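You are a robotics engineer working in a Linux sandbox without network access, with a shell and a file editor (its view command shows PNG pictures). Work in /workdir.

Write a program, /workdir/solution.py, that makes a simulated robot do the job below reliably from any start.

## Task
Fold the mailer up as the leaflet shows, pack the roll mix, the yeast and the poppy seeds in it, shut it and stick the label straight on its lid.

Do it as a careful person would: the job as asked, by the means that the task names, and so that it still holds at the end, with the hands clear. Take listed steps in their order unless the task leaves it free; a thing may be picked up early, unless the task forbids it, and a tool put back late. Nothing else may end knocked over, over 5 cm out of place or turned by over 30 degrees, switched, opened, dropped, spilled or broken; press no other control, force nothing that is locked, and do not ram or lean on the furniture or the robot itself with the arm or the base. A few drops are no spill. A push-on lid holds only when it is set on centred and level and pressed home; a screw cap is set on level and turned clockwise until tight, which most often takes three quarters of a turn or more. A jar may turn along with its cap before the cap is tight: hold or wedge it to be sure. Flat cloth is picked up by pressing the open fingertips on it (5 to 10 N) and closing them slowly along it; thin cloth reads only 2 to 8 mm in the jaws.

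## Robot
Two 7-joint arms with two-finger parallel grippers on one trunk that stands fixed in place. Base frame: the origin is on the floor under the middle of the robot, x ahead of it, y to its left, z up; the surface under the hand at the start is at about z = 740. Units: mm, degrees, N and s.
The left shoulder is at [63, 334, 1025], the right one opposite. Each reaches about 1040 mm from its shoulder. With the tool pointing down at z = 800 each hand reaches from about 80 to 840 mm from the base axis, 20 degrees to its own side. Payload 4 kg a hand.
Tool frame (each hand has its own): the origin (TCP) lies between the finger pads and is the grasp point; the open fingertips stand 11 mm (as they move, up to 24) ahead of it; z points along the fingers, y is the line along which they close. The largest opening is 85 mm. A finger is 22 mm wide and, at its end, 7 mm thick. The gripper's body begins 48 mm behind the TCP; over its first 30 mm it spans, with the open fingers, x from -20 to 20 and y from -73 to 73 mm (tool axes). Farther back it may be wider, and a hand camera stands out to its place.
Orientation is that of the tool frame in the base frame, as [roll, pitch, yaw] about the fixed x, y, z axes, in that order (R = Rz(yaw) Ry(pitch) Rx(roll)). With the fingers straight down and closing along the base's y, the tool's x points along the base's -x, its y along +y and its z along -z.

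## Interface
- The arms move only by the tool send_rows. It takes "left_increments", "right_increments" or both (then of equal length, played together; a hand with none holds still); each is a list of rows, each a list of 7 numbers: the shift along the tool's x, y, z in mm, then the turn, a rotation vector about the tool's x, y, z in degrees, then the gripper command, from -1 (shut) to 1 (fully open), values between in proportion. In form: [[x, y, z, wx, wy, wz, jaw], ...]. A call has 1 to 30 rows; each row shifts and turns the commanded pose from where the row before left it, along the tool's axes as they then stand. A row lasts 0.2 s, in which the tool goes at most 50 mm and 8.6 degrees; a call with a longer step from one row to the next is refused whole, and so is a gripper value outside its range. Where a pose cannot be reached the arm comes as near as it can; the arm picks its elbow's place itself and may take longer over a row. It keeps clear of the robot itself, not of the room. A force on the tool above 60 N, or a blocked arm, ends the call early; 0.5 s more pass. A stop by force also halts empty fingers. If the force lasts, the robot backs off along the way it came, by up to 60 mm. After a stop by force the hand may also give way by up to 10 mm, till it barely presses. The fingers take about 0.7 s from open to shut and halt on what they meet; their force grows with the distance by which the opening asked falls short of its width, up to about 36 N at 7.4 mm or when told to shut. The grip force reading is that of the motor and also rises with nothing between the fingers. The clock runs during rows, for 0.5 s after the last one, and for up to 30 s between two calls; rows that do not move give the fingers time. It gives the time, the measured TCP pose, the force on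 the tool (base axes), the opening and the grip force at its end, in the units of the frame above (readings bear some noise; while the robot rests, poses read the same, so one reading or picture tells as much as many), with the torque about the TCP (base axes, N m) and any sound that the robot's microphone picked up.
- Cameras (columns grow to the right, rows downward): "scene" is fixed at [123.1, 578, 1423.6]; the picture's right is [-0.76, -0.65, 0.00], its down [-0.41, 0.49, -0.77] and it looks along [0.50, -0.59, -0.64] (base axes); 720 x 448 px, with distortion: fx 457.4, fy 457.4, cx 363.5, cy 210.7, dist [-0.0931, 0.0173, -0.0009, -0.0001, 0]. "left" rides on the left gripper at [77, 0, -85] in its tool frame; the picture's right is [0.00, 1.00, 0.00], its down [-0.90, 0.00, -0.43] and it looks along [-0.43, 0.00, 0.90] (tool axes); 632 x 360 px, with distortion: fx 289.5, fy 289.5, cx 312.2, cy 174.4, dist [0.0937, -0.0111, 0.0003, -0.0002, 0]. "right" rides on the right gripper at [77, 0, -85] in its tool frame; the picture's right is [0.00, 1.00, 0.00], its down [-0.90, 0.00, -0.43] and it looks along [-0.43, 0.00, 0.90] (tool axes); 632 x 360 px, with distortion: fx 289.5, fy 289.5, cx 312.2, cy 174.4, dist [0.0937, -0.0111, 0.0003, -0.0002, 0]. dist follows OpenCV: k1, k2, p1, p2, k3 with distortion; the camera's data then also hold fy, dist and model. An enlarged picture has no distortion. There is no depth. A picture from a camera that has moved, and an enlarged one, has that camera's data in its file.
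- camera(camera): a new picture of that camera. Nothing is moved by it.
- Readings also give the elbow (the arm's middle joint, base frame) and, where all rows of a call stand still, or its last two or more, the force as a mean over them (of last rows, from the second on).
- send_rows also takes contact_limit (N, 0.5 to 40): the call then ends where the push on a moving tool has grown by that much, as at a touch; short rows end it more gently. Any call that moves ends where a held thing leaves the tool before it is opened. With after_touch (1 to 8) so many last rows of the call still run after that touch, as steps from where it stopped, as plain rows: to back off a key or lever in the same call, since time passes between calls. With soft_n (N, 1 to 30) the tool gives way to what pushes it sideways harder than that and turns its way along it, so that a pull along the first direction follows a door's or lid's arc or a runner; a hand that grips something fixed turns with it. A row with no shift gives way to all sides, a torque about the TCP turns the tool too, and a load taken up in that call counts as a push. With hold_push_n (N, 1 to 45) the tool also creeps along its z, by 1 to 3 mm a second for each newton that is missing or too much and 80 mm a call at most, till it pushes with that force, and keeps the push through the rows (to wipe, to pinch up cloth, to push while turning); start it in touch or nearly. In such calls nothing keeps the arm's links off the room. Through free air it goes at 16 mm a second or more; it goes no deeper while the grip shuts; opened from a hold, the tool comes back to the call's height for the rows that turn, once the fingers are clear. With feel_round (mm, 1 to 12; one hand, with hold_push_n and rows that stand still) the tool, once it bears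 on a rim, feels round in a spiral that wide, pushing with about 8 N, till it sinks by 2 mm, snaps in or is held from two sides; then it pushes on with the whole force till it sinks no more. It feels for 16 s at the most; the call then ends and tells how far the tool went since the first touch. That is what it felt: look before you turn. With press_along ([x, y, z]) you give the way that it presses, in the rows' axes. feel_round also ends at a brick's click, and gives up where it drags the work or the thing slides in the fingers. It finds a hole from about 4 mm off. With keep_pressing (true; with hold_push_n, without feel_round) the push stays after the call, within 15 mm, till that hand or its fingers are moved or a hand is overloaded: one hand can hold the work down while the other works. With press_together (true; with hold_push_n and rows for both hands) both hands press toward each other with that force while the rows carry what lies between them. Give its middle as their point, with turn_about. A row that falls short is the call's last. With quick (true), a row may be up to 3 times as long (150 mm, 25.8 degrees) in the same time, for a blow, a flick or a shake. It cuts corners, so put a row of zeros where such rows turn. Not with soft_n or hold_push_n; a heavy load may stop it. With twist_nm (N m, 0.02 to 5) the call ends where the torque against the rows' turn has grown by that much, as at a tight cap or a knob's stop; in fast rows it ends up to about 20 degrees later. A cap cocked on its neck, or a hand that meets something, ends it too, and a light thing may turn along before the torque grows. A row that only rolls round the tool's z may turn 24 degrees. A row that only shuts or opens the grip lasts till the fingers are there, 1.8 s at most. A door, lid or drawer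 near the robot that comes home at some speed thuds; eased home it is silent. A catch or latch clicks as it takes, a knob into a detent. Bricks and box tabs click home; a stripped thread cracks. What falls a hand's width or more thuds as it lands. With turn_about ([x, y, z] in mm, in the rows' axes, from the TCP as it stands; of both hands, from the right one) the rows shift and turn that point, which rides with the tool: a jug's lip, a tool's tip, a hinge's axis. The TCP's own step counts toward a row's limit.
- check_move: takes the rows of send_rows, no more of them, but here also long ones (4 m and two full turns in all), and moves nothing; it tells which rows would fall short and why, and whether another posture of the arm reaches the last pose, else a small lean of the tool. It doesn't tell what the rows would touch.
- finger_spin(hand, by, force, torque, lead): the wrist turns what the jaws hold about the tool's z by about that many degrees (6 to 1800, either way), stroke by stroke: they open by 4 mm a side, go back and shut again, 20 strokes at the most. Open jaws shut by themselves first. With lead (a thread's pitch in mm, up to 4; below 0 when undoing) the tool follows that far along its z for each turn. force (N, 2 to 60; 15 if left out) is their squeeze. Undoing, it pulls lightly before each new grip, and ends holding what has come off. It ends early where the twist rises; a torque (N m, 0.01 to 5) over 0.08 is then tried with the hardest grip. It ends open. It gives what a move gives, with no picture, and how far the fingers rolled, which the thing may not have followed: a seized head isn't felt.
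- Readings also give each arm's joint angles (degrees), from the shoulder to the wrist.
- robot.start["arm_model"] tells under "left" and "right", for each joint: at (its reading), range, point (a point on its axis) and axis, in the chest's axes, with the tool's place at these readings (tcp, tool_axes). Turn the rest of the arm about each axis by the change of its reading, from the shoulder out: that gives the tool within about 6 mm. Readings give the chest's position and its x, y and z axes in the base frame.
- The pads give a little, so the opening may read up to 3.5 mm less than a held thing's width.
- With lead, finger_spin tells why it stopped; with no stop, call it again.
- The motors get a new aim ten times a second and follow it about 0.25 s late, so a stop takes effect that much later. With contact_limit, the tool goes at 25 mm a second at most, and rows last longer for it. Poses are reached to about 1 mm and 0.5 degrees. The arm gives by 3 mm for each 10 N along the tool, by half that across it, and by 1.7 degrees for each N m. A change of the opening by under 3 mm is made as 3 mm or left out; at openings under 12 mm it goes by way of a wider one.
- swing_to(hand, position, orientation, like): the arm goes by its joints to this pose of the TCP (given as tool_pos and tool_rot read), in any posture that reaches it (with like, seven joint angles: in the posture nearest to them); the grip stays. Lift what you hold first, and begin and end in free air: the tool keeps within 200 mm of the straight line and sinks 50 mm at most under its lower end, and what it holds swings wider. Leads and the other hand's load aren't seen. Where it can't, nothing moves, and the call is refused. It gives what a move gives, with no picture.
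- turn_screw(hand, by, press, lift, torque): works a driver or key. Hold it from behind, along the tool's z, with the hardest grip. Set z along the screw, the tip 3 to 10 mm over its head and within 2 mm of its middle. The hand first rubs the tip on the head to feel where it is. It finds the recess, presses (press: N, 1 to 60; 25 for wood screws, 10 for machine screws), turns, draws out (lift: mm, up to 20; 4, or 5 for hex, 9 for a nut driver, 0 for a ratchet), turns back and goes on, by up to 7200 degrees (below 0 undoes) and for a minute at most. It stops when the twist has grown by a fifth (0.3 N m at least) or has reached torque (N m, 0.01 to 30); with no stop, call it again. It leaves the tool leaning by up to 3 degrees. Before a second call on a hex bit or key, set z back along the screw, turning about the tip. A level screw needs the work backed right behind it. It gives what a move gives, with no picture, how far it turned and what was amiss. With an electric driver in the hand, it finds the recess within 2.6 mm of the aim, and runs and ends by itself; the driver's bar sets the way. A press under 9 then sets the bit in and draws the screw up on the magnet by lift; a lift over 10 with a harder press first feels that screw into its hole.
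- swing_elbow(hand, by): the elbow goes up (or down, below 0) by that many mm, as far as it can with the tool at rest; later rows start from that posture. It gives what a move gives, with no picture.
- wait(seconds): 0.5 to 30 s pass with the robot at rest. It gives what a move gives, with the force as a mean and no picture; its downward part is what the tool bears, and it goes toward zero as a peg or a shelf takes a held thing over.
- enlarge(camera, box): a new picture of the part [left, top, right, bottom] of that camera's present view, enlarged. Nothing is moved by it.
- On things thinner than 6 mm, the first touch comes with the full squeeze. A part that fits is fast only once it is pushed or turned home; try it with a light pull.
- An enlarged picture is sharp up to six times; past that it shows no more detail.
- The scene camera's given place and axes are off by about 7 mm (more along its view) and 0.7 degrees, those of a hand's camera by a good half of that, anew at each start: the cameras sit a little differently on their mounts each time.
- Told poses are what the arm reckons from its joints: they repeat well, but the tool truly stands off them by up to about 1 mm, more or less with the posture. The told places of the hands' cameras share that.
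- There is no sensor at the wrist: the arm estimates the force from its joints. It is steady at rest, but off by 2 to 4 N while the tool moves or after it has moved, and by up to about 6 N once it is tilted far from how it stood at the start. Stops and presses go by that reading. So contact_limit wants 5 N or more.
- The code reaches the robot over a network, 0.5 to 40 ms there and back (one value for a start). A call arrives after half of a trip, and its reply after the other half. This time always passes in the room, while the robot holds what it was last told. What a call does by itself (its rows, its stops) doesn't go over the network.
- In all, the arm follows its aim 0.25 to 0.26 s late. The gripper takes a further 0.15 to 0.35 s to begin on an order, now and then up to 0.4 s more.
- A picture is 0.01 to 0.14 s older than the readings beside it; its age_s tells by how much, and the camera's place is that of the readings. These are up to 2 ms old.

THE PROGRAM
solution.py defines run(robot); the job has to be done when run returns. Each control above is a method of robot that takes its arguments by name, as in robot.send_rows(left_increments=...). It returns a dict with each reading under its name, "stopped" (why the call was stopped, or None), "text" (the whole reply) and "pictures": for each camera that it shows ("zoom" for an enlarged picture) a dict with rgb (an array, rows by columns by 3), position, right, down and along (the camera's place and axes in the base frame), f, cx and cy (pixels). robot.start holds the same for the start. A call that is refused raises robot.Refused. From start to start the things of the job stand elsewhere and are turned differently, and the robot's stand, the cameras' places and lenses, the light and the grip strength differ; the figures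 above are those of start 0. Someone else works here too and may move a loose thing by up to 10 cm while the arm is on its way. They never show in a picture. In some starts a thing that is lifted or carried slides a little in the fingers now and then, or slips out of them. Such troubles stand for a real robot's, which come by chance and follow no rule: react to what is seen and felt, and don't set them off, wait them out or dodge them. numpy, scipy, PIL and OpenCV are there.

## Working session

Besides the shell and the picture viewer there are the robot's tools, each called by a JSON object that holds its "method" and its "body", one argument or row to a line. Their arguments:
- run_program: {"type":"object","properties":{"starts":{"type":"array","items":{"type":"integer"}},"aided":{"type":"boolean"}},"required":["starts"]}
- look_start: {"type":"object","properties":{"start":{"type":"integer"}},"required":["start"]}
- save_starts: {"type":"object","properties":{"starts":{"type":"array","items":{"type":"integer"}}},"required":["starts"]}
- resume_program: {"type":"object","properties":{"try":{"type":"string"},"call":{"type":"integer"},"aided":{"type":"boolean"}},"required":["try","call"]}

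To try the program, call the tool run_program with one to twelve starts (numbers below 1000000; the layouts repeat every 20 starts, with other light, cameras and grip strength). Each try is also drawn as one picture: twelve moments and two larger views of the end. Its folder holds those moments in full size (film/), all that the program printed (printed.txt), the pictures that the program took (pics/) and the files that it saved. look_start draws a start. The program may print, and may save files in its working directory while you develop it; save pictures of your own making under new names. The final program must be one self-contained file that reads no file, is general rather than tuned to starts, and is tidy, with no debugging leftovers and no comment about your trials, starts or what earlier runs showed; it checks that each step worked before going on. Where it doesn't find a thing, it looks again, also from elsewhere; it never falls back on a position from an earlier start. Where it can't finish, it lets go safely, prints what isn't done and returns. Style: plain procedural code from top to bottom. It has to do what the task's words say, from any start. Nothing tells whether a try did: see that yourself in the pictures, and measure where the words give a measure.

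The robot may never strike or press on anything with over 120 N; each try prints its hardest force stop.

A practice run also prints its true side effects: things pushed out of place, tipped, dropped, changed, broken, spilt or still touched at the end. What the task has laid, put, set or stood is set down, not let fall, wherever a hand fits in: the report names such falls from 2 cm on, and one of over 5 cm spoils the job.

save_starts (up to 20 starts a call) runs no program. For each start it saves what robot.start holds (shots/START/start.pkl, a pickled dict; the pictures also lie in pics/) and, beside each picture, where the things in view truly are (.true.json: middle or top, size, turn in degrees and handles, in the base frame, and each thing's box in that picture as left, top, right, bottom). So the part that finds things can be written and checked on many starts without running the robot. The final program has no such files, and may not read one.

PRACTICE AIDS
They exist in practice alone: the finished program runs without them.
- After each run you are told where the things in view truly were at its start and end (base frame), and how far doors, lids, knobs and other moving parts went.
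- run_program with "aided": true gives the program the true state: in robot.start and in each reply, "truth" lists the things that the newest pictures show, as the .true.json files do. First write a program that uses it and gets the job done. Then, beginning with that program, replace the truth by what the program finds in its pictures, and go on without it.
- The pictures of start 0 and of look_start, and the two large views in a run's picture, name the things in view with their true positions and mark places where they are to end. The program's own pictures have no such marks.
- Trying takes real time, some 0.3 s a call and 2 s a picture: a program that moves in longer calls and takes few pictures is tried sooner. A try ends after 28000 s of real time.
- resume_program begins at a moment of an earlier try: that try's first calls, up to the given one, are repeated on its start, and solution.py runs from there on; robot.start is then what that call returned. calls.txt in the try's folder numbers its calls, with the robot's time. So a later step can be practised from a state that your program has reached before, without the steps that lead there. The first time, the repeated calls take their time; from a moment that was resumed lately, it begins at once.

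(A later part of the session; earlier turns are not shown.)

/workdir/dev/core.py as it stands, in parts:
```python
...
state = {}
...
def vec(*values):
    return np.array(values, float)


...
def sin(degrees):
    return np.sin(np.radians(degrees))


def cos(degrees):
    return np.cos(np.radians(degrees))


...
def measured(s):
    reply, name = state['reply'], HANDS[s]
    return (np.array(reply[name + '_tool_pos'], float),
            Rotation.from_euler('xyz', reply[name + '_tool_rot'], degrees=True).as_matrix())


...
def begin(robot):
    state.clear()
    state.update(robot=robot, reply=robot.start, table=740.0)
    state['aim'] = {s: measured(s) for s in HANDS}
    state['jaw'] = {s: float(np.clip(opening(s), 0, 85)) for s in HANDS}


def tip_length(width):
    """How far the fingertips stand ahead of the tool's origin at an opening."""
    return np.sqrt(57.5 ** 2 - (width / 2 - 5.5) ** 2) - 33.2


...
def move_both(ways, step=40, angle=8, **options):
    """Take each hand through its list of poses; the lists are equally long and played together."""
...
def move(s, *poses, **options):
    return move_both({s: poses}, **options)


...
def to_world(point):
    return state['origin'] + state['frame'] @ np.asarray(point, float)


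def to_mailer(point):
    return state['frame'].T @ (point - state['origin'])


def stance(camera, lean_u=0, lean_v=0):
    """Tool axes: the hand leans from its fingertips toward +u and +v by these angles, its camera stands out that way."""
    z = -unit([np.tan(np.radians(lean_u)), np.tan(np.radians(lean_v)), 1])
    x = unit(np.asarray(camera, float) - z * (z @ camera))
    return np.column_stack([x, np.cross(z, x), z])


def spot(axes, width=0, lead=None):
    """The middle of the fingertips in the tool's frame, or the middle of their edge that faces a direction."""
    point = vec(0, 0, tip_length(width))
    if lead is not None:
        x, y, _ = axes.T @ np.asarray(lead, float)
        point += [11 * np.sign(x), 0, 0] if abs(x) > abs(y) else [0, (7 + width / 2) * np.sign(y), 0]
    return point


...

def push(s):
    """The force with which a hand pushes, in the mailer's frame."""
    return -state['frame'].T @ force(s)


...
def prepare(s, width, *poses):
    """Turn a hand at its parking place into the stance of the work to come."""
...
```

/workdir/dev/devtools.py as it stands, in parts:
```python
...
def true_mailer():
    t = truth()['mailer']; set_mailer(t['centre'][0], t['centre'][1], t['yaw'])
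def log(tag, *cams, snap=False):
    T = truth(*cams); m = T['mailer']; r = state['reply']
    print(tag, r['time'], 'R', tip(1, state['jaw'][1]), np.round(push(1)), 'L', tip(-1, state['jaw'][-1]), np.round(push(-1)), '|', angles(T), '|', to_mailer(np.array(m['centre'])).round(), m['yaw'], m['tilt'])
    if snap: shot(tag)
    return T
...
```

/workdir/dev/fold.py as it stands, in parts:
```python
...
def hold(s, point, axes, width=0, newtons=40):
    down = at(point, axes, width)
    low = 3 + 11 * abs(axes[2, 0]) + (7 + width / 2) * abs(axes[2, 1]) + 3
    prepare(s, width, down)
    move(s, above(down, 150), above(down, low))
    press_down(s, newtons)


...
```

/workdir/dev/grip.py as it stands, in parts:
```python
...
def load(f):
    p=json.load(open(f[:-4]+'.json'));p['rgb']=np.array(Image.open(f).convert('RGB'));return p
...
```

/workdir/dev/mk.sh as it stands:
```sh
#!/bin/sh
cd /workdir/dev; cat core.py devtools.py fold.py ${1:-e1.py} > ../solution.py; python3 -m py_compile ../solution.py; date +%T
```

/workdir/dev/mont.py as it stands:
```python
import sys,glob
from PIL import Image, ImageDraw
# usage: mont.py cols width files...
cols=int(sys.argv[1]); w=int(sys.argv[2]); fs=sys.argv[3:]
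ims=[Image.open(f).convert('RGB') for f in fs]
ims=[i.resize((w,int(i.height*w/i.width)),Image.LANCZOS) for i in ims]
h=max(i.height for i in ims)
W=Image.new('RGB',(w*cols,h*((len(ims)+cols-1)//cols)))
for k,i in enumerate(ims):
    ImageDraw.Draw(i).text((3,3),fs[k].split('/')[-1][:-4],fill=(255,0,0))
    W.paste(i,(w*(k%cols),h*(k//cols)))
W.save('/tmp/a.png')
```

View /workdir/start0/pics/000_scene.png

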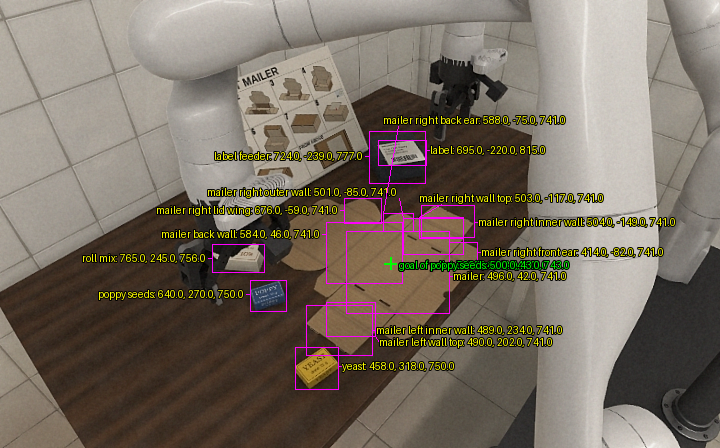

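```bash
cd /workdir; ls runs/002_start3 runs/002_start3/pics runs/003_start3 runs/003_start3/pics runs/020_start1; cat shots/1/pics/*scene*.true.json 2>/dev/null | head -c 3000; ls shots/1 shots/1/pics
```

```text
runs/002_start3:
calls.txt
film
film.png
pics
printed.txt
solution.py

runs/002_start3/pics:
000_left.json
000_left.png
000_right.json
000_right.png
000_scene.json
000_scene.png
001_zoom.json
001_zoom.png
002_zoom.json
002_zoom.png
003_zoom.json
003_zoom.png
004_zoom.json
004_zoom.png

runs/003_start3:
calls.txt
film
film.png
pics
printed.txt
solution.py

runs/003_start3/pics:
000_left.json
000_left.png
000_right.json
000_right.png
000_scene.json
000_scene.png
003_right.json
003_right.png
004_zoom.json
004_zoom.png
005_zoom.json
005_zoom.png
006_zoom.json
006_zoom.png
009_right.json
009_right.png
010_zoom.json
010_zoom.png
011_zoom.json
011_zoom.png
012_zoom.json
012_zoom.png
013_zoom.json
013_zoom.png

runs/020_start1:
calls.txt
film
film.png
pics
printed.txt
s01_lifted.png
s02_under.png
s03_flip60.png
s04_flip80.png
s05_flip90.png
s06_back.png
solution.py
{"time_s": 0.0, "things": [{"name": "mailer", "centre": [401.0, 103.0, 741.0], "size": [196.0, 118.0, 3.0], "yaw": -104.0, "tilt": 0, "foot_top_z": [740.0, 743.0], "box": [377, 213, 510, 295]}, {"name": "roll mix", "centre": [614.0, 396.0, 756.0], "size": [100.0, 52.0, 32.0], "yaw": -65.0, "tilt": 0, "foot_top_z": [740.0, 772.0], "box": [195, 246, 256, 307]}, {"name": "mailer inside", "top": [405.0, 102.0, 743.0], "size": [152.0, 91.0], "yaw": -104.0}, {"name": "yeast", "centre": [407.0, 440.0, 750.0], "size": [60.0, 40.0, 20.0], "yaw": -83.0, "tilt": 0, "foot_top_z": [740.0, 760.0], "box": [265, 339, 318, 390]}, {"name": "poppy seeds", "centre": [559.0, 270.0, 750.0], "size": [60.0, 40.0, 20.0], "yaw": 98.0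, "tilt": 0, "foot_top_z": [740.0, 760.0], "box": [287, 236, 328, 272]}, {"name": "label", "centre": [534.0, -235.0, 815.0], "size": [95.0, 95.0, 0.0], "yaw": -78.0, "tilt": 0, "foot_top_z": [814.0, 816.0], "box": [459, 106, 516, 135]}, {"name": "mailer right back ear", "centre": [456.0, -36.0, 741.0], "handles": [[447.0, -55.0, 741.0]], "moves": "turns", "axis": [-0.97, 0.24, 0.0], "pivot": [464.0, -11.0, 741.0], "now": 0.0, "shut_open": [90.0, 0.0], "box": [443, 194, 481, 213]}, {"name": "mailer right lid wing", "centre": [546.0, -44.0, 741.0], "handles": [[553.0, -67.0, 741.0]], "moves": "turns", "axis": [-0.97, 0.24, 0.0], "pivot": [548.0, -23.0, 741.0], "now": 0.0, "shut_open": [90.0, 0.0], "box": [405, 172, 443, 200]}, {"name": "mailer right wall top", "centre": [363.0, -53.0, 741.0], "moves": "turns", "axis": [-0.97, 0.24, 0.0], "pivot": [364.0, -49.0, 741.0], "now": 0.0, "shut_open": [90.0, 0.0], "box": [488, 203, 534, 234]}, {"name": "mailer right outer wall", "centre": [370.0, -21.0, 741.0], "moves": "turns", "axis": [-0.97, 0.24, 0.0], "pivot": [377.0, 7.0, 741.0], "now": -0.0, "shut_open": [90.0, 0.0], "box": [464, 203, 534, 248]}, {"name": "mailer right inner wall", "centre": [355.0, -84.0, 741.0], "handles": [[350.0, -104.0, 741.0]], "moves": "turns", "axis": [-0.97, 0.24, 0.0], "pivot": [362.0, -56.0, 741.0], "now": 0.0, "shut_open": [90.0, 0.0], "box": [491, 194, 554, 233]}, {"name": "label feeder", "centre": [569.0, -227.0, 777.0], "size": [120.0, 118.0, 75.0], "yaw": -78.0, "tilt": 0, "foot_top_z": [740.0, 815.0], "box": [435, 101, 505, 164]}, {"name": "mailer back wall", "centre": [486.0, 82.0, 741.0], "moves": "turns", "axis": [-0.24, -0.97, 0.0], "pivot": [458.0, 89.0, 741.0], "now": -0.0, "shut_open": [90.0, 0.0], "box": [359, 199, 462, 252]}, {"name":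 "mailer lid", "centre": [570.0, 61.0, 741.0], "moves": "turns", "axis": [-0.24, -0.97, 0.0], "pivot": [514.0, 75.0, 741.0], "now": -0.0, "shut_open": [90.0, 0.0], "box": [330, 174, 439, 232]}, {"name": "mailer right front ear", "centre": [288.0, 6.0, 741.0], "handles": [[287.0, -16.0, 741.0]], "moves": "turns", "axis": [-0.97, 0.24, 0.0], "pivot": [292.0, 31.0, 741.0], "now": -0.0, "shut_open": [90.0, 0.0], "box": [510, 238, 547, 266]}, {"name": "mailer left inner wall", "cshots/1:
pics
start.pkl

shots/1/pics:
000_left.json
000_left.png
000_left.true.json
000_right.json
000_right.png
000_right.true.json
000_scene.json
000_scene.png
000_scene.true.json
```

```bash
cd /workdir; python3 dev/mont.py 2 700 runs/003_start3/pics/004_zoom.png runs/003_start3/pics/005_zoom.png runs/003_start3/pics/006_zoom.png runs/003_start3/pics/003_right.png; cp /tmp/a.png /tmp/b.png; python3 dev/mont.py 2 700 runs/003_start3/pics/009_right.png runs/003_start3/pics/010_zoom.png runs/003_start3/pics/011_zoom.png runs/003_start3/pics/012_zoom.png
```

```text
(no output)
```

View /tmp/b.png

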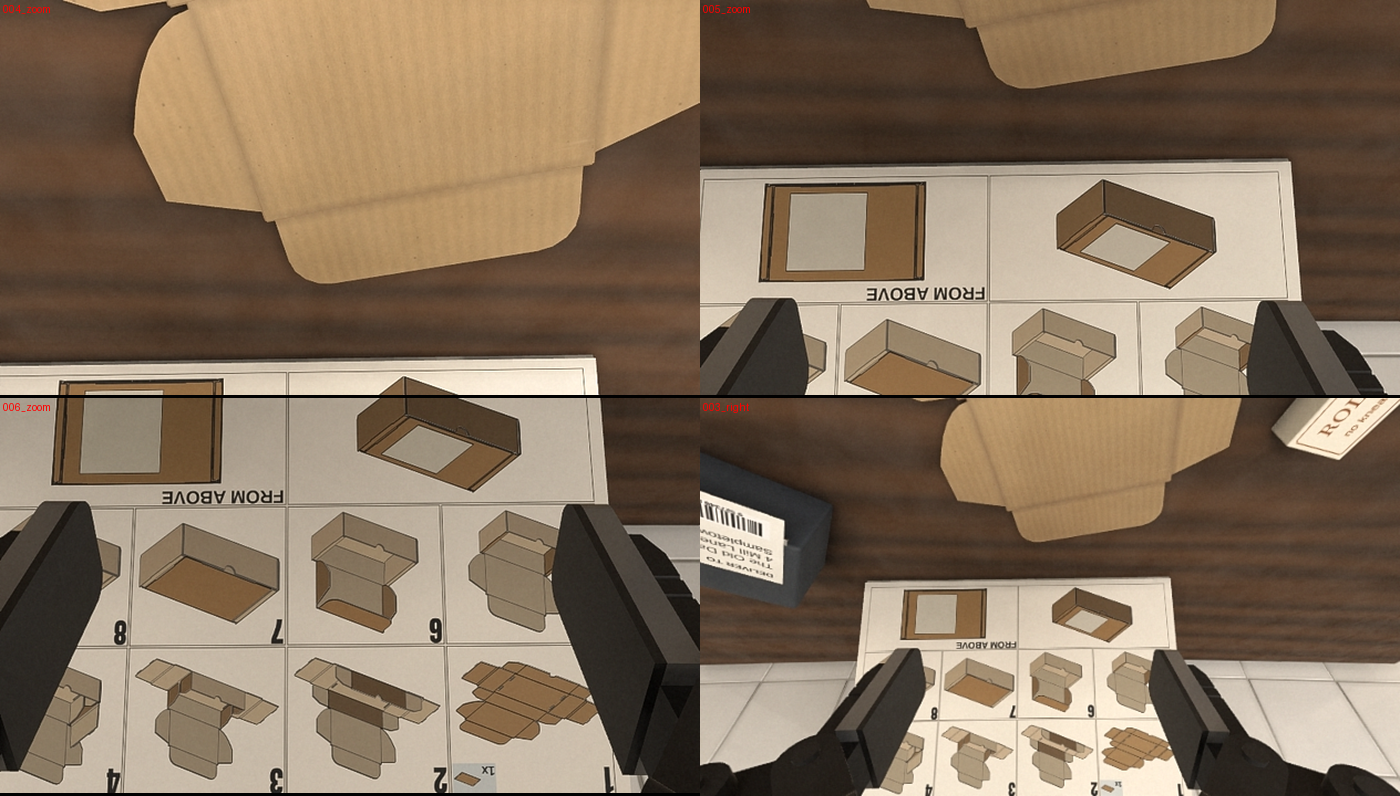

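View /tmp/a.png

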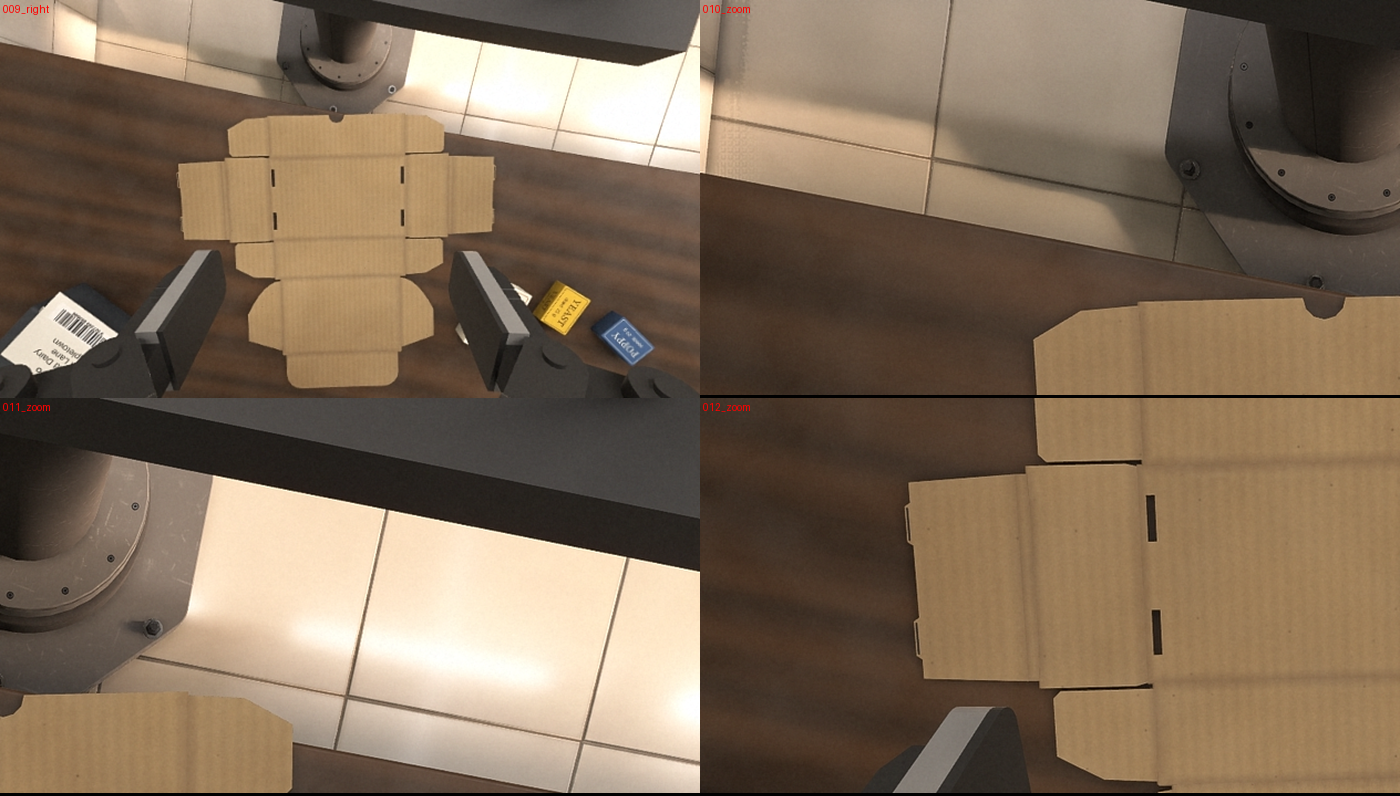

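```bash
cd /workdir; for r in 018_start13 019_start13; do echo == $r; cut -c1-210 runs/$r/printed.txt | tail -32; done
```

```text
== 018_start13
swing left 11.4 [  3.  43. -29.  76.   2.  69. -79.] [  4.  43. -27.  76.   0.  69. -78.] [ 0.2 -0.1  0.3]
swing right 28.1 [  43.   37.  -16.   92.   10.   54. -151.] [  44.   37.  -14.   92.    9.   54. -150.] [-0.1 -0.3  0.2]
4 0 [-35.1   5.5   6.5] [-1.2 -0.3  5.8]
-11 5 [-35.1   5.5   6.1] [-1.2  0.4 28.4]
pre [ -30.8 -115.8    0.1] [ 0.1 -9.   7.8] [-0.9  0.4 28.7]  [517.0, 39.0, 741.0]
up [-30.5 -98.9  32.6] [ 0.2 -0.5 -0.9] [-1.1  0.1 28.8]  [517.0, 39.0, 741.0]
pre [ -31.2 -115.3    0. ] [ -0.9 -11.    6.7] [-1.   0.2 28.6]  [517.0, 39.0, 741.0]
up [-29.6 -97.5  30.6] [ 2.5 -0.   1.2] [-0.5  0.1 29.1] FW=2 [519.0, 38.0, 741.0]
pre [ -31.2 -115.9   -0.2] [  1.7 -10.2   5.3] [-0.5  0.4 28.6] FW=2 [519.0, 38.0, 741.0]
up [-29.7 -97.8  31.1] [ 0.8 -0.8 -0.4] [-0.5  2.6 28.6] FW=2 [523.0, 38.0, 741.0]
pre [ -31.3 -115.2   -0.2] [  0.4 -12.5   7.7] [-0.3  3.2 27.2] FW=2 [523.0, 38.0, 741.0]
up [ -30.2 -103.6   28.3] [  4.  -11.9   1.7] [ 0.4  4.5 26.4] FW=29 [527.0, 38.0, 741.0]
60 [-30.9 -88.   42.8] [ 4.1 -9.1  4.7] [ 0.4  4.6 26.2] FW=53 [527.0, 38.0, 741.0]
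75 [ 24.3 -78.   50.6] [-30.   -9.3   7.7] [11.6 -2.7 25.2] FW=72 [521.0, 22.0, 741.0]
back [  26.5 -104.6   31.7] [-27.6 -12.4  12.2] [11.8 -2.8 25.3] FW=40 [521.0, 22.0, 741.0]
90 [ 24.8 -65.5  53.7] [-27.6  -9.5   7.3] [12.2 -3.3 25.3] FW=85 [521.0, 21.0, 741.0]
back [  44.3 -109.1   26.2] [ -6.4 -17.4  13. ] [10.9 -3.  25.6] FW=30 [521.0, 22.0, 741.0]
105 [ 43.6 -45.3  51.3] [-6.3 -1.  11. ] [10.8 -3.2 25.7] FW=107 [521.0, 22.0, 741.0]
back [  48.1 -110.1   27.2] [  1.2 -19.7  17.3] [ 9.5 -1.7 25.9] FW=33 [522.0, 22.0, 741.0]
120 [ 45.5 -33.3  45.6] [-3.3  2.4 11.4] [ 9.3 -2.3 26.9] FW=121 [522.0, 22.0, 741.0]
back [ 50.2 -99.5  22.3] [0.1 1.6 0.3] [ 9.1 -2.1 26.8] FW=60 [522.0, 22.0, 741.0]
135 [ 48.5 -28.4  32.4] [-0.4 -5.1  1.6] [ 9.2 -2.2 26.7] FW=134 [522.0, 23.0, 741.0]
back [ 49.9 -98.7  21.8] [0.3 1.5 2.7] [ 9.  -2.3 26.6] FW=68 [522.0, 23.0, 741.0]
30s [ 49.9 -98.7  21.8] [0.3 1.5 2.7] [ 9.  -2.3 26.6] FW=68 [522.0, 23.0, 741.0]
== 019_start13
135 [ 64.5 -34.9  37.6] [-1.5 -5.3  0.2] [-1.1 -4.1 27.3] FW=130 [521.0, 27.0, 741.0]
back [ 65.1 -95.9  32.9] [-0.1  0.4  1.5] [-1.3 -4.3 27.4] FW=70 [521.0, 27.0, 741.0]
135 [ 64.9 -34.4  38.1] [-0.4 -2.9  1. ] [-1.2 -3.8 27.1] FW=130 [522.0, 27.0, 741.0]
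back [ 64.9 -96.   33.5] [-0.3  1.8  1.3] [-0.8 -3.7 27.3] FW=75 [522.0, 27.0, 741.0]
150 [ 64.7 -28.4  32. ] [  0.2 -10.4   6.1] [-1.  -3.5 26.9] FW=140 LFE=-8 RFE=-8 [522.0, 27.0, 741.0]
back [ 65.  -95.3  33.2] [-0.8 -0.6  0.5] [-1.2 -3.8 27.5] FW=78 LFE=-1 RFE=-1 [522.0, 27.0, 741.0]
165 [ 64.7 -24.9  27.7] [  3.8 -14.5  17.1] [-0.6 -3.2 26.4] FW=146 LFE=-21 RFE=-21 [522.0, 27.0, 741.0]
back [ 64.8 -96.5  33.1] [0.3 1.2 1.1] [-1.1 -3.6 27.1] FW=81 LFE=-11 RFE=-11 [522.0, 27.0, 741.0]
175 [ 64.7 -22.2  23.7] [  3.4 -17.   23. ] [-0.8 -3.  26.3] FW=152 LFE=-42 RFE=-42 [522.0, 28.0, 741.0]
back [ 64.9 -90.5  38.2] [0.1 0.8 1.9] [-1.  -3.7 27. ] FW=85 LFE=-32 RFE=-32 [522.0, 28.0, 741.0]
180 [ 64.6 -18.9  17.1] [  5.1 -13.2  17.9] [-0.8 -2.9 26.1] FW=161 LFE=-76 RFE=-76 [522.0, 28.0, 741.0]
back [ 64.5 -96.2  33.2] [0.9 1.2 0.4] [-0.9 -3.6 26.9] FW=88 LFE=-36 RFE=-36 [522.0, 28.0, 741.0]
30s [ 64.5 -96.2  33.2] [0.9 1.2 0.4] [-0.9 -3.6 26.9] FW=88 LFE=-36 RFE=-36 [522.0, 28.0, 741.0]
```

```bash
cd /workdir; python3 - <<'E'
import json,glob,numpy as np
for s in range(20):
    T={}
    for f in glob.glob(f'shots/{s}/pics/*.true.json'):
        T.update({t['name']:t for t in json.load(open(f))['things']})
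    def g(n):
        t=T.get(n); return '      -       ' if not t else f"{t['centre'][0]:4.0f},{t['centre'][1]:4.0f},{t['yaw']:4.0f}"
    print(f'{s:2d}',' | '.join(g(n) for n in ['mailer','roll mix','yeast','poppy seeds','label feeder']), [ (n,T[n]['centre'],T[n].get('yaw')) for n in T if not n.startswith(('mailer','roll','yeast','poppy','label'))])
E
```

```text
 0  496,  42, -88 |  765, 245,  35 |  458, 318, -99 |  640, 270,-116 |  724,-239,-124 []
 1  401, 103,-104 |  614, 396, -65 |  407, 440, -83 |  559, 270,  98 |  569,-227, -78 []
 2  369, -78, -85 |  643, 184,  33 |  664,  74,  73 |  575, 279,-177 |  664,-326, -74 []
 3  429,  58, -78 |  552, 302, 164 |  526, 396, -22 |  552, 485,-125 |       -        []
 4  376,  89,-101 |  542, 251, -22 |  374, 412,  85 |  495, 410,  29 |       -        []
 5  396,  64,-116 |  624, 267, 134 |  482, 422, 111 |  513, 330, -60 |       -        []
 6  412,  18, -68 |  681, 360,-120 |  492, 366, 160 |  589, 395, -76 |       -        []
 7  509,-124, -95 |  707, 158,  92 |  423, 126, -47 |  525, 281, 145 |  596,-429, -55 []
 8  541,  52, 141 |  550, 260,-107 |  423, 306,  62 |  513, 451, -94 |  509,-326, -91 []
 9  370,   5,-107 |  694, 278,  95 |  493, 349,  39 |  566, 160, 180 |  478,-307, -74 []
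10  358, -98, -71 |  605, 128, 175 |  352, 286, 120 |  405, 187,  -3 |       -        []
11  477,  66,-103 |  711, 310, -15 |  497, 369,  64 |  617, 422,  48 |  546,-206, -94 []
12  373, 236,-106 |  683, 452,-106 |  511, 572,-141 |  713, 295,-115 |       -        []
13  517,  39, -89 |  698, 312, -30 |  461, 393,  -4 |  612, 462,  -2 |  665,-180, -65 []
14  512,-156,  18 |  608, 203, 115 |  358, 250,-129 |  554, 329,  77 |  482,-401,-106 []
15  541,  14,-128 |  515, 408,-106 |  506, 255, 150 |  396, 237, -56 |  677,-294, -70 []
16  467,  -2, -58 |  642, 319,  34 |  411, 258,  -2 |  495, 279,-175 |  664,-299, -64 []
17  517, 136,-119 |  695, 354, 153 |  446, 372, 118 |  540, 435, 178 |       -        []
18  527,  25, -52 |  589, 316, 113 |  478, 312,-149 |  683, 390,-107 |       -        []
19  467, -36, -71 |  693, 252,  54 |  496, 253, 176 |  422, 330, 132 |       -        []
```

```bash
cd /workdir; python3 - <<'E'
import re
s=open('dev/core.py').read()
old=s[s.index("def spot("):s.index("def push(")]
new='''def spot(axes, width=0, lead=None, pad=None):
    """A point of the fingertips in the tool's frame: their middle, the middle of the outer edge that leads
    in a direction, or the end of the pad that faces a direction."""
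    point = vec(0, 0, tip_length(width))
    if lead is not None:
        x, y, _ = axes.T @ np.asarray(lead, float)
        point += [11 * np.sign(x), 0, 0] if abs(x) > abs(y) else [0, (7 + width / 2) * np.sign(y), 0]
    if pad is not None:
        point[1] -= width / 2 * np.sign(axes[:, 1] @ pad)
    return point


def at(point, axes, width=0, **which):
    world = state['frame'] @ axes
    return to_world(point) - world @ spot(axes, width, **which), world


def tip(s, width=0, **which):
    position, axes = measured(s)
    return to_mailer(position + axes @ spot(state['frame'].T @ axes, width, **which))


'''
open('dev/core.py','w').write(s.replace(old,new))
E
cat > dev/e1.py <<'E'

def run(robot):
    begin(robot)
    true_mailer()
    u = 45; W = 85
    def P(v, z, lean=3): return at([u, v, z], stance([1, 0, 0], 0, -lean), W, pad=Y)
    def arc(a, r, lean=3): return P(-59 - r * cos(a), r * sin(a) - 1, lean)
    prepare(1, W, P(-125, 0), P(-30, 35))
    hold(-1, [-50, -10, 0], stance([-1, 0, 0], -15, 0))
    log('held'); true_mailer()
    for pre in (2, 3, 4.5):
        move(1, P(-126, 60), P(-126, 15)); move(1, P(-124, -1), step=8)
        move(1, P(-112, -1), step=4)
        found = tip(1, W, pad=Y)[1]; print('found', tip(1, W, pad=Y), push(1))
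        move(1, P(found + pre, -1), step=4); print('pre', tip(1, W, pad=Y), push(1))
        r = -59 - found - pre
        move(1, *[arc(a, r) for a in (5, 10, 15)], step=8)
        log(f'up {pre}')
        move(1, P(-126, 15), step=8)
    move(1, P(-124, -1), step=8)
    move(1, P(found + 4, -1), step=4)
    r = -59 - found - 4
    move(1, *[arc(a, r) for a in range(5, 51, 5)], step=8)
    log('50', snap=True)
    move(1, P(-80, 38), P(-61, 40), step=8)
    log('90', snap=True)
E
dev/mk.sh
```

```text
14:08:29
```

{"method": "run_program", "body": {
  "starts": [13],
  "aided": true
}}

```text
start 13: the program ran to its end; ended at 66 s after 41 calls; force stops 0; side effects: kit box is still touched; picture: runs/021_start13/film.png
truly, at the start (base frame, mm): mailer middle [517.0, 39.0, 741.0], turned -89.0 degrees; roll mix middle [698.0, 312.0, 756.0], turned -30.0 degrees; mailer inside top [521.0, 39.0, 743.0], turned -89.0 degrees; yeast middle [461.0, 393.0, 750.0], turned -4.0 degrees; poppy seeds middle [612.0, 462.0, 750.0], turned -2.0 degrees; label middle [633.0, -195.0, 815.0], turned -65.0 degrees; mailer right outer wall middle [519.0, -89.0, 741.0], turned to -0.0 degrees (shut 90.0, open 0.0); mailer right wall top middle [520.0, -121.0, 741.0], turned to 0.0 degrees (shut 90.0, open 0.0); mailer right inner wall middle [520.0, -153.0, 741.0], turned to 0.0 degrees (shut 90.0, open 0.0); mailer right back ear middle [606.0, -81.0, 741.0], turned to 0.0 degrees (shut 90.0, open 0.0); label feeder middle [665.0, -180.0, 777.0], turned -65.0 degrees; mailer right front ear middle [432.0, -84.0, 741.0], turned to -0.0 degrees (shut 90.0, open 0.0); mailer back wall middle [605.0, 40.0, 741.0], turned to -0.0 degrees (shut 90.0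, open 0.0); mailer right lid wing middle [695.0, -66.0, 741.0], turned to 0.0 degrees (shut 90.0, open 0.0); mailer front wall middle [429.0, 37.0, 741.0], turned to 0.0 degrees (shut 90.0, open 0.0); mailer lid middle [691.0, 42.0, 741.0], turned to -0.0 degrees (shut 90.0, open 0.0)
truly, at the end (base frame, mm): mailer middle [517.0, 39.0, 741.0], turned -89.0 degrees; roll mix middle [698.0, 312.0, 756.0], turned -30.0 degrees; mailer inside top [521.0, 39.0, 743.0], turned -89.0 degrees; yeast middle [461.0, 393.0, 750.0], turned -4.0 degrees; poppy seeds middle [612.0, 462.0, 750.0], turned -2.0 degrees; label middle [633.0, -195.0, 815.0], turned -65.0 degrees; mailer left outer wall middle [515.0, 166.0, 741.0], turned to 0.0 degrees (shut 90.0, open 0.0); mailer front wall middle [429.0, 37.0, 741.0], turned to 0.0 degrees (shut 90.0, open 0.0); mailer right outer wall middle [520.0, -89.0, 742.0], turned to 0.0 degrees (shut 90.0, open 0.0); mailer left front ear middle [428.0, 158.0, 741.0], turned to 0.0 degrees (shut 90.0, open 0.0); mailer left wall top middle [514.0, 199.0, 742.0], turned to -0.0 degrees (shut 90.0, open 0.0); mailer right front ear middle [433.0, -84.0, 742.0], turned to 0.0 degrees (shut 90.0, open 0.0); mailer back wall middle [605.0, 40.0, 741.0], turned to 0.0 degrees (shut 90.0, open 0.0); mailer left back ear middle [602.0, 161.0, 741.0], turned to 0.0 degrees (shut 90.0, open 0.0); mailer right wall top middle [520.0, -121.0, 742.0], turned to -0.0 degrees (shut 90.0, open 0.0); mailer left inner wall middle [514.0, 230.0, 742.0], turned to -0.0 degrees (shut 90.0, open 0.0)
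truly, parts that move: mailer right outer wall turns from 90 (shut) to 0 (open) degrees: -0 at the start, -0 to -0 on the way, 0 at the end; mailer right wall top turns from 90 (shut) to 0 (open) degrees: 0 at the start, 0 to 0 on the way, -0 at the end; mailer right inner wall turns from 90 (shut) to 0 (open) degrees: 0 at the start, 0 to 0 on the way, 0 at the end; mailer right back ear turns from 90 (shut) to 0 (open) degrees: 0 at the start, 0 to 0 on the way, 0 at the end; mailer right front ear turns from 90 (shut) to 0 (open) degrees: -0 at the start, -0 to -0 on the way, 0 at the end; mailer back wall turns from 90 (shut) to 0 (open) degrees: -0 at the start, -0 to -0 on the way, 0 at the end; mailer right lid wing turns from 90 (shut) to 0 (open) degrees: 0 at the start, 0 to 0 on the way, 0 at the end; mailer front wall turns from 90 (shut) to 0 (open) degrees: 0 at the start, 0 to 9.3 on the way, 0 at the end
held 38.9 R [ 328.1 -122.6  279.2] [-1. -1. -0.] L [-49.9 -10.5   5.7] [ -0.   1. -38.] |  | [0. 0. 1.] -89.0 0
found [  44.9 -116.5    0.5] [-1.6  7.  -5.1]
pre [  45.  -116.4    0.5] [-1.2  3.8 -3.8]
up 2 45.8 R [ 45.  -70.8  15.5] [-2.  1.  0.] L [-49.9 -10.4   5.7] [ -0.   1. -37.] |  | [0. 0. 1.] -89.0 0
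found [  45.  -116.6    0.2] [ 0.6  6.5 -4.9]
pre [  45.  -116.6    0.3] [ 0.2  3.  -4.5]
up 3 52.2 R [ 45.2 -73.3  12.3] [2. 4. 2.] L [-49.9 -10.4   5.7] [  0.   1. -38.] | FW=9 | [0. 0. 1.] -89.0 0
found [  44.8 -116.5    0.2] [-1.   6.3 -5.4]
pre [  44.8 -116.5    0.2] [-1.   6.  -5.6]
up 4.5 58.6 R [ 44.6 -72.8  12. ] [2. 6. 2.] L [-49.9 -10.3   5.7] [  0.   1. -38.] | FW=9 | [0. 0. 1.] -89.0 0
50 64.4 R [ 45.2 -51.3  42.7] [0. 0. 0.] L [-49.9 -10.3   5.7] [  0.   1. -37.] |  | [0. 0. 1.] -89.0 0
90 66.2 R [ 45.5 -19.3  42.5] [-0.  2. -0.] L [-49.9 -10.3   5.7] [  0.   1. -38.] |  | [0. 0. 1.] -89.0 0
```

```bash
cd /workdir; cat > dev/e1.py <<'E'

def run(robot):
    begin(robot)
    true_mailer()
    u = 40
    prepare(1, 0, at([u, -125, 0], stance([1, 0, 0])), at([u, -30, 35], stance([1, 0, 0])))
    hold(-1, [-45, -10, 0], stance([-1, 0, 0], -15, 0))
    log('held'); true_mailer()
    base = state['aim'][-1]
    def Lp(k): return (base[0] + state['frame'] @ vec(0, -k, 0), base[1])
    for W, lean, which, pre, top in ((0, -3, dict(lead=Y), 7, 18), (85, 2.5, dict(pad=Y), 7, 18), (0, -3, dict(lead=Y), 10, 18), (85, 2.5, dict(pad=Y), 10, 18), (0, -3, dict(lead=Y), 10, 70)):
        def P(v, z): return at([u, v, z], stance([1, 0, 0], 0, -lean), W, **which)
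        def arc(a, r): return P(-59 - r * cos(a), 57 * sin(a) - 1 + min(a / 5, 2))
        state['jaw'][1] = W
        move(1, P(-126, 60), P(-126, 15)); move(1, P(-124, -1.5), step=8)
        move(1, P(-112, -1.5), step=4)
        found = tip(1, W, **which)[1]
        move_both({1: [P(found + pre, -1.5)], -1: [Lp(pre * 0.5)]}, step=4); print(W, 'pre', pre, tip(1, W, **which), push(1))
        r = -59 - found - pre
        move(1, *[arc(a, r) for a in range(6, top + 1, 6)], step=8)
        print(tip(1, W, **which))
        log(f'up {pre}')
        move_both({1: [P(-130, 20)], -1: [Lp(0)]}, step=8)
        true_mailer()
    log('end')
E
dev/mk.sh
```

```text
14:13:51
```

{"method": "run_program", "body": {
  "starts": [13],
  "aided": true
}}

```text
start 13: the program ran to its end; ended at 80 s after 54 calls; force stops 0; side effects: kit box is still touched; picture: runs/022_start13/film.png
truly, at the start (base frame, mm): mailer middle [517.0, 39.0, 741.0], turned -89.0 degrees; roll mix middle [698.0, 312.0, 756.0], turned -30.0 degrees; mailer inside top [521.0, 39.0, 743.0], turned -89.0 degrees; yeast middle [461.0, 393.0, 750.0], turned -4.0 degrees; poppy seeds middle [612.0, 462.0, 750.0], turned -2.0 degrees; label middle [633.0, -195.0, 815.0], turned -65.0 degrees; mailer right outer wall middle [519.0, -89.0, 741.0], turned to -0.0 degrees (shut 90.0, open 0.0); mailer right wall top middle [520.0, -121.0, 741.0], turned to 0.0 degrees (shut 90.0, open 0.0); mailer right inner wall middle [520.0, -153.0, 741.0], turned to 0.0 degrees (shut 90.0, open 0.0); mailer right back ear middle [606.0, -81.0, 741.0], turned to 0.0 degrees (shut 90.0, open 0.0); label feeder middle [665.0, -180.0, 777.0], turned -65.0 degrees; mailer right front ear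 middle [432.0, -84.0, 741.0], turned to -0.0 degrees (shut 90.0, open 0.0); mailer back wall middle [605.0, 40.0, 741.0], turned to -0.0 degrees (shut 90.0, open 0.0); mailer right lid wing middle [695.0, -66.0, 741.0], turned to 0.0 degrees (shut 90.0, open 0.0); mailer front wall middle [429.0, 37.0, 741.0], turned to 0.0 degrees (shut 90.0, open 0.0); mailer lid middle [691.0, 42.0, 741.0], turned to -0.0 degrees (shut 90.0, open 0.0)
truly, at the end (base frame, mm): mailer middle [522.0, 40.0, 741.0], turned -86.0 degrees; roll mix middle [698.0, 312.0, 756.0], turned -30.0 degrees; mailer inside top [526.0, 41.0, 743.0], turned -86.0 degrees; yeast middle [461.0, 393.0, 750.0], turned -4.0 degrees; poppy seeds middle [612.0, 462.0, 750.0], turned -2.0 degrees; label middle [633.0, -195.0, 815.0], turned -65.0 degrees; mailer front wall middle [435.0, 34.0, 747.0], turned to 11.7 degrees (shut 90.0, open 0.0); mailer left outer wall middle [513.0, 168.0, 742.0], turned to 0.1 degrees (shut 90.0, open 0.0); mailer left front ear middle [427.0, 155.0, 747.0], turned to 0.0 degrees (shut 90.0, open 0.0); mailer right front ear middle [445.0, -87.0, 747.0], turned to 0.0 degrees (shut 90.0, open 0.0); mailer left wall top middle [511.0, 200.0, 742.0], turned to -0.0 degrees (shut 90.0, open 0.0); mailer back wall middle [610.0, 47.0, 742.0], turned to 0.0 degrees (shut 90.0, open 0.0); mailer left back ear middle [600.0, 167.0, 742.0], turned to 0.0 degrees (shut 90.0, open 0.0); mailer left inner wall middle [508.0, 232.0, 742.0], turned to -0.0 degrees (shut 90.0, open 0.0); mailer right outer wall middle [531.0, -87.0, 742.0], turned to 0.1 degrees (shut 90.0, open 0.0); mailer right wall top middle [534.0, -119.0, 742.0], turned to -0.0 degrees (shut 90.0, open 0.0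)
truly, parts that move: mailer right outer wall turns from 90 (shut) to 0 (open) degrees: -0 at the start, -0 to 0.1 on the way, 0.1 at the end; mailer right wall top turns from 90 (shut) to 0 (open) degrees: 0 at the start, 0 to 0 on the way, -0 at the end; mailer right inner wall turns from 90 (shut) to 0 (open) degrees: 0 at the start, 0 to 0 on the way, 0 at the end; mailer right back ear turns from 90 (shut) to 0 (open) degrees: 0 at the start, 0 to 0 on the way, 0 at the end; mailer right front ear turns from 90 (shut) to 0 (open) degrees: -0 at the start, -0 to -0 on the way, 0 at the end; mailer back wall turns from 90 (shut) to 0 (open) degrees: -0 at the start, -0 to -0 on the way, 0 at the end; mailer right lid wing turns from 90 (shut) to 0 (open) degrees: 0 at the start, 0 to 0 on the way, 0 at the end; mailer front wall turns from 90 (shut) to 0 (open) degrees: 0 at the start, 0 to 15.8 on the way, 11.7 at the end
held 40.9 R [ 327.9 -123.9  266.2] [-0. -1. -1.] L [-45.4 -11.    5.4] [  2.   2. -39.] |  | [0. 0. 1.] -89.0 0
0 pre 7 [  39.2 -115.6   -0.2] [-2.  10.6 -7.5]
[  40.4 -106.9   17.9]
up 7 47.9 R [  40.4 -113.9   18.3] [-1. -1.  1.] L [-45.2 -10.8   5.2] [  0.  -4. -38.] |  | [0. 0. 1.] -89.0 0
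85 pre 7 [  38.8 -115.8    0.3] [ 0.  11.7 -7. ]
[  38.9 -113.2   15.9]
up 7 54.7 R [ 38.7 -70.7  17.3] [ 2. 11.  2.] L [-45.2 -10.7   5.2] [ -0.  -2. -38.] | FW=16 | [0. 1. 1.] -89.0 0
0 pre 10 [  39.4 -115.    -0.1] [ -1.5  14.9 -10.5]
[  40.2 -111.2   15.4]
up 10 62.4 R [  40.2 -118.2   15.9] [0. 8. 0.] L [-45.5 -11.3   5.2] [  1.  -6. -39.] | FW=16 | [0. 1. 1.] -88.0 0
85 pre 10 [  39.1 -116.1    0.2] [-2.1 18.3 -9. ]
[  40.1 -112.3   15.5]
up 10 69.4 R [ 39.7 -69.8  16.8] [-0. 15.  2.] L [-46.  -11.1   5.4] [  1.  -9. -37.] | FW=16 | [-1.  1.  1.] -87.0 0
0 pre 10 [  39.4 -115.1   -0.1] [-2.5 13.  -9.1]
[ 39.7 -77.8  52.3]
up 10 78.0 R [ 39.7 -84.7  52.7] [-1.  1. -0.] L [-45.7 -11.1   5.3] [  1.  -9. -38.] | FW=12 | [0. 2. 1.] -86.0 0
end 80.2 R [  37.6 -139.2   19.9] [ 1. -2.  0.] L [-46.1 -12.2   5.3] [  2.  -2. -41.] | FW=12 | [0. 0. 1.] -86.0 0
```

```bash
cd /workdir
cat > dev/top.py <<'E'
import sys,json,glob,pickle,numpy as np,cv2
# rectified top view of the start pictures (table plane)
def rect(p,z=740,x0=200,x1=1000,y0=-600,y1=700,k=2.5):
    xs=np.arange(x1,x0,-k); ys=np.arange(y1,y0,-k)
    P=np.stack(np.broadcast_arrays(xs[:,None],ys[None,:],z),-1)-np.array(p['position'])
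    Z=P@np.array(p['along']); a=(P@np.array(p['right']))/Z; b=(P@np.array(p['down']))/Z
    d=p.get('dist',[0]*5); r2=a*a+b*b; f=1+d[0]*r2+d[1]*r2*r2
    u=p['cx']+p['f']*a*f; v=p['cy']+p['f']*b*f
    bad=(Z<=0)|(r2>2); u[bad]=-1
    return cv2.remap(p['rgb'],u.astype('f4'),v.astype('f4'),cv2.INTER_LINEAR)
if __name__=='__main__':
    ims=[]
    for s in sys.argv[1:]:
        S=pickle.load(open(f'shots/{s}/start.pkl','rb'))
        im=rect(S['pictures']['scene'],k=3.7).copy()
        for x in (300,400,500,800,900): cv2.line(im,(0,int((1000-x)/3.7)),(12,int((1000-x)/3.7)),(255,0,0))
        cv2.putText(im,s,(20,15),0,.5,(255,0,0)); ims.append(im)
    while len(ims)%4: ims.append(ims[0]*0)
    cv2.imwrite('/tmp/a.png',np.vstack([np.hstack(ims[i:i+4]) for i in range(0,len(ims),4)])[...,::-1])
E
python3 dev/top.py $(seq 0 19)
```

```text
(no output)
```

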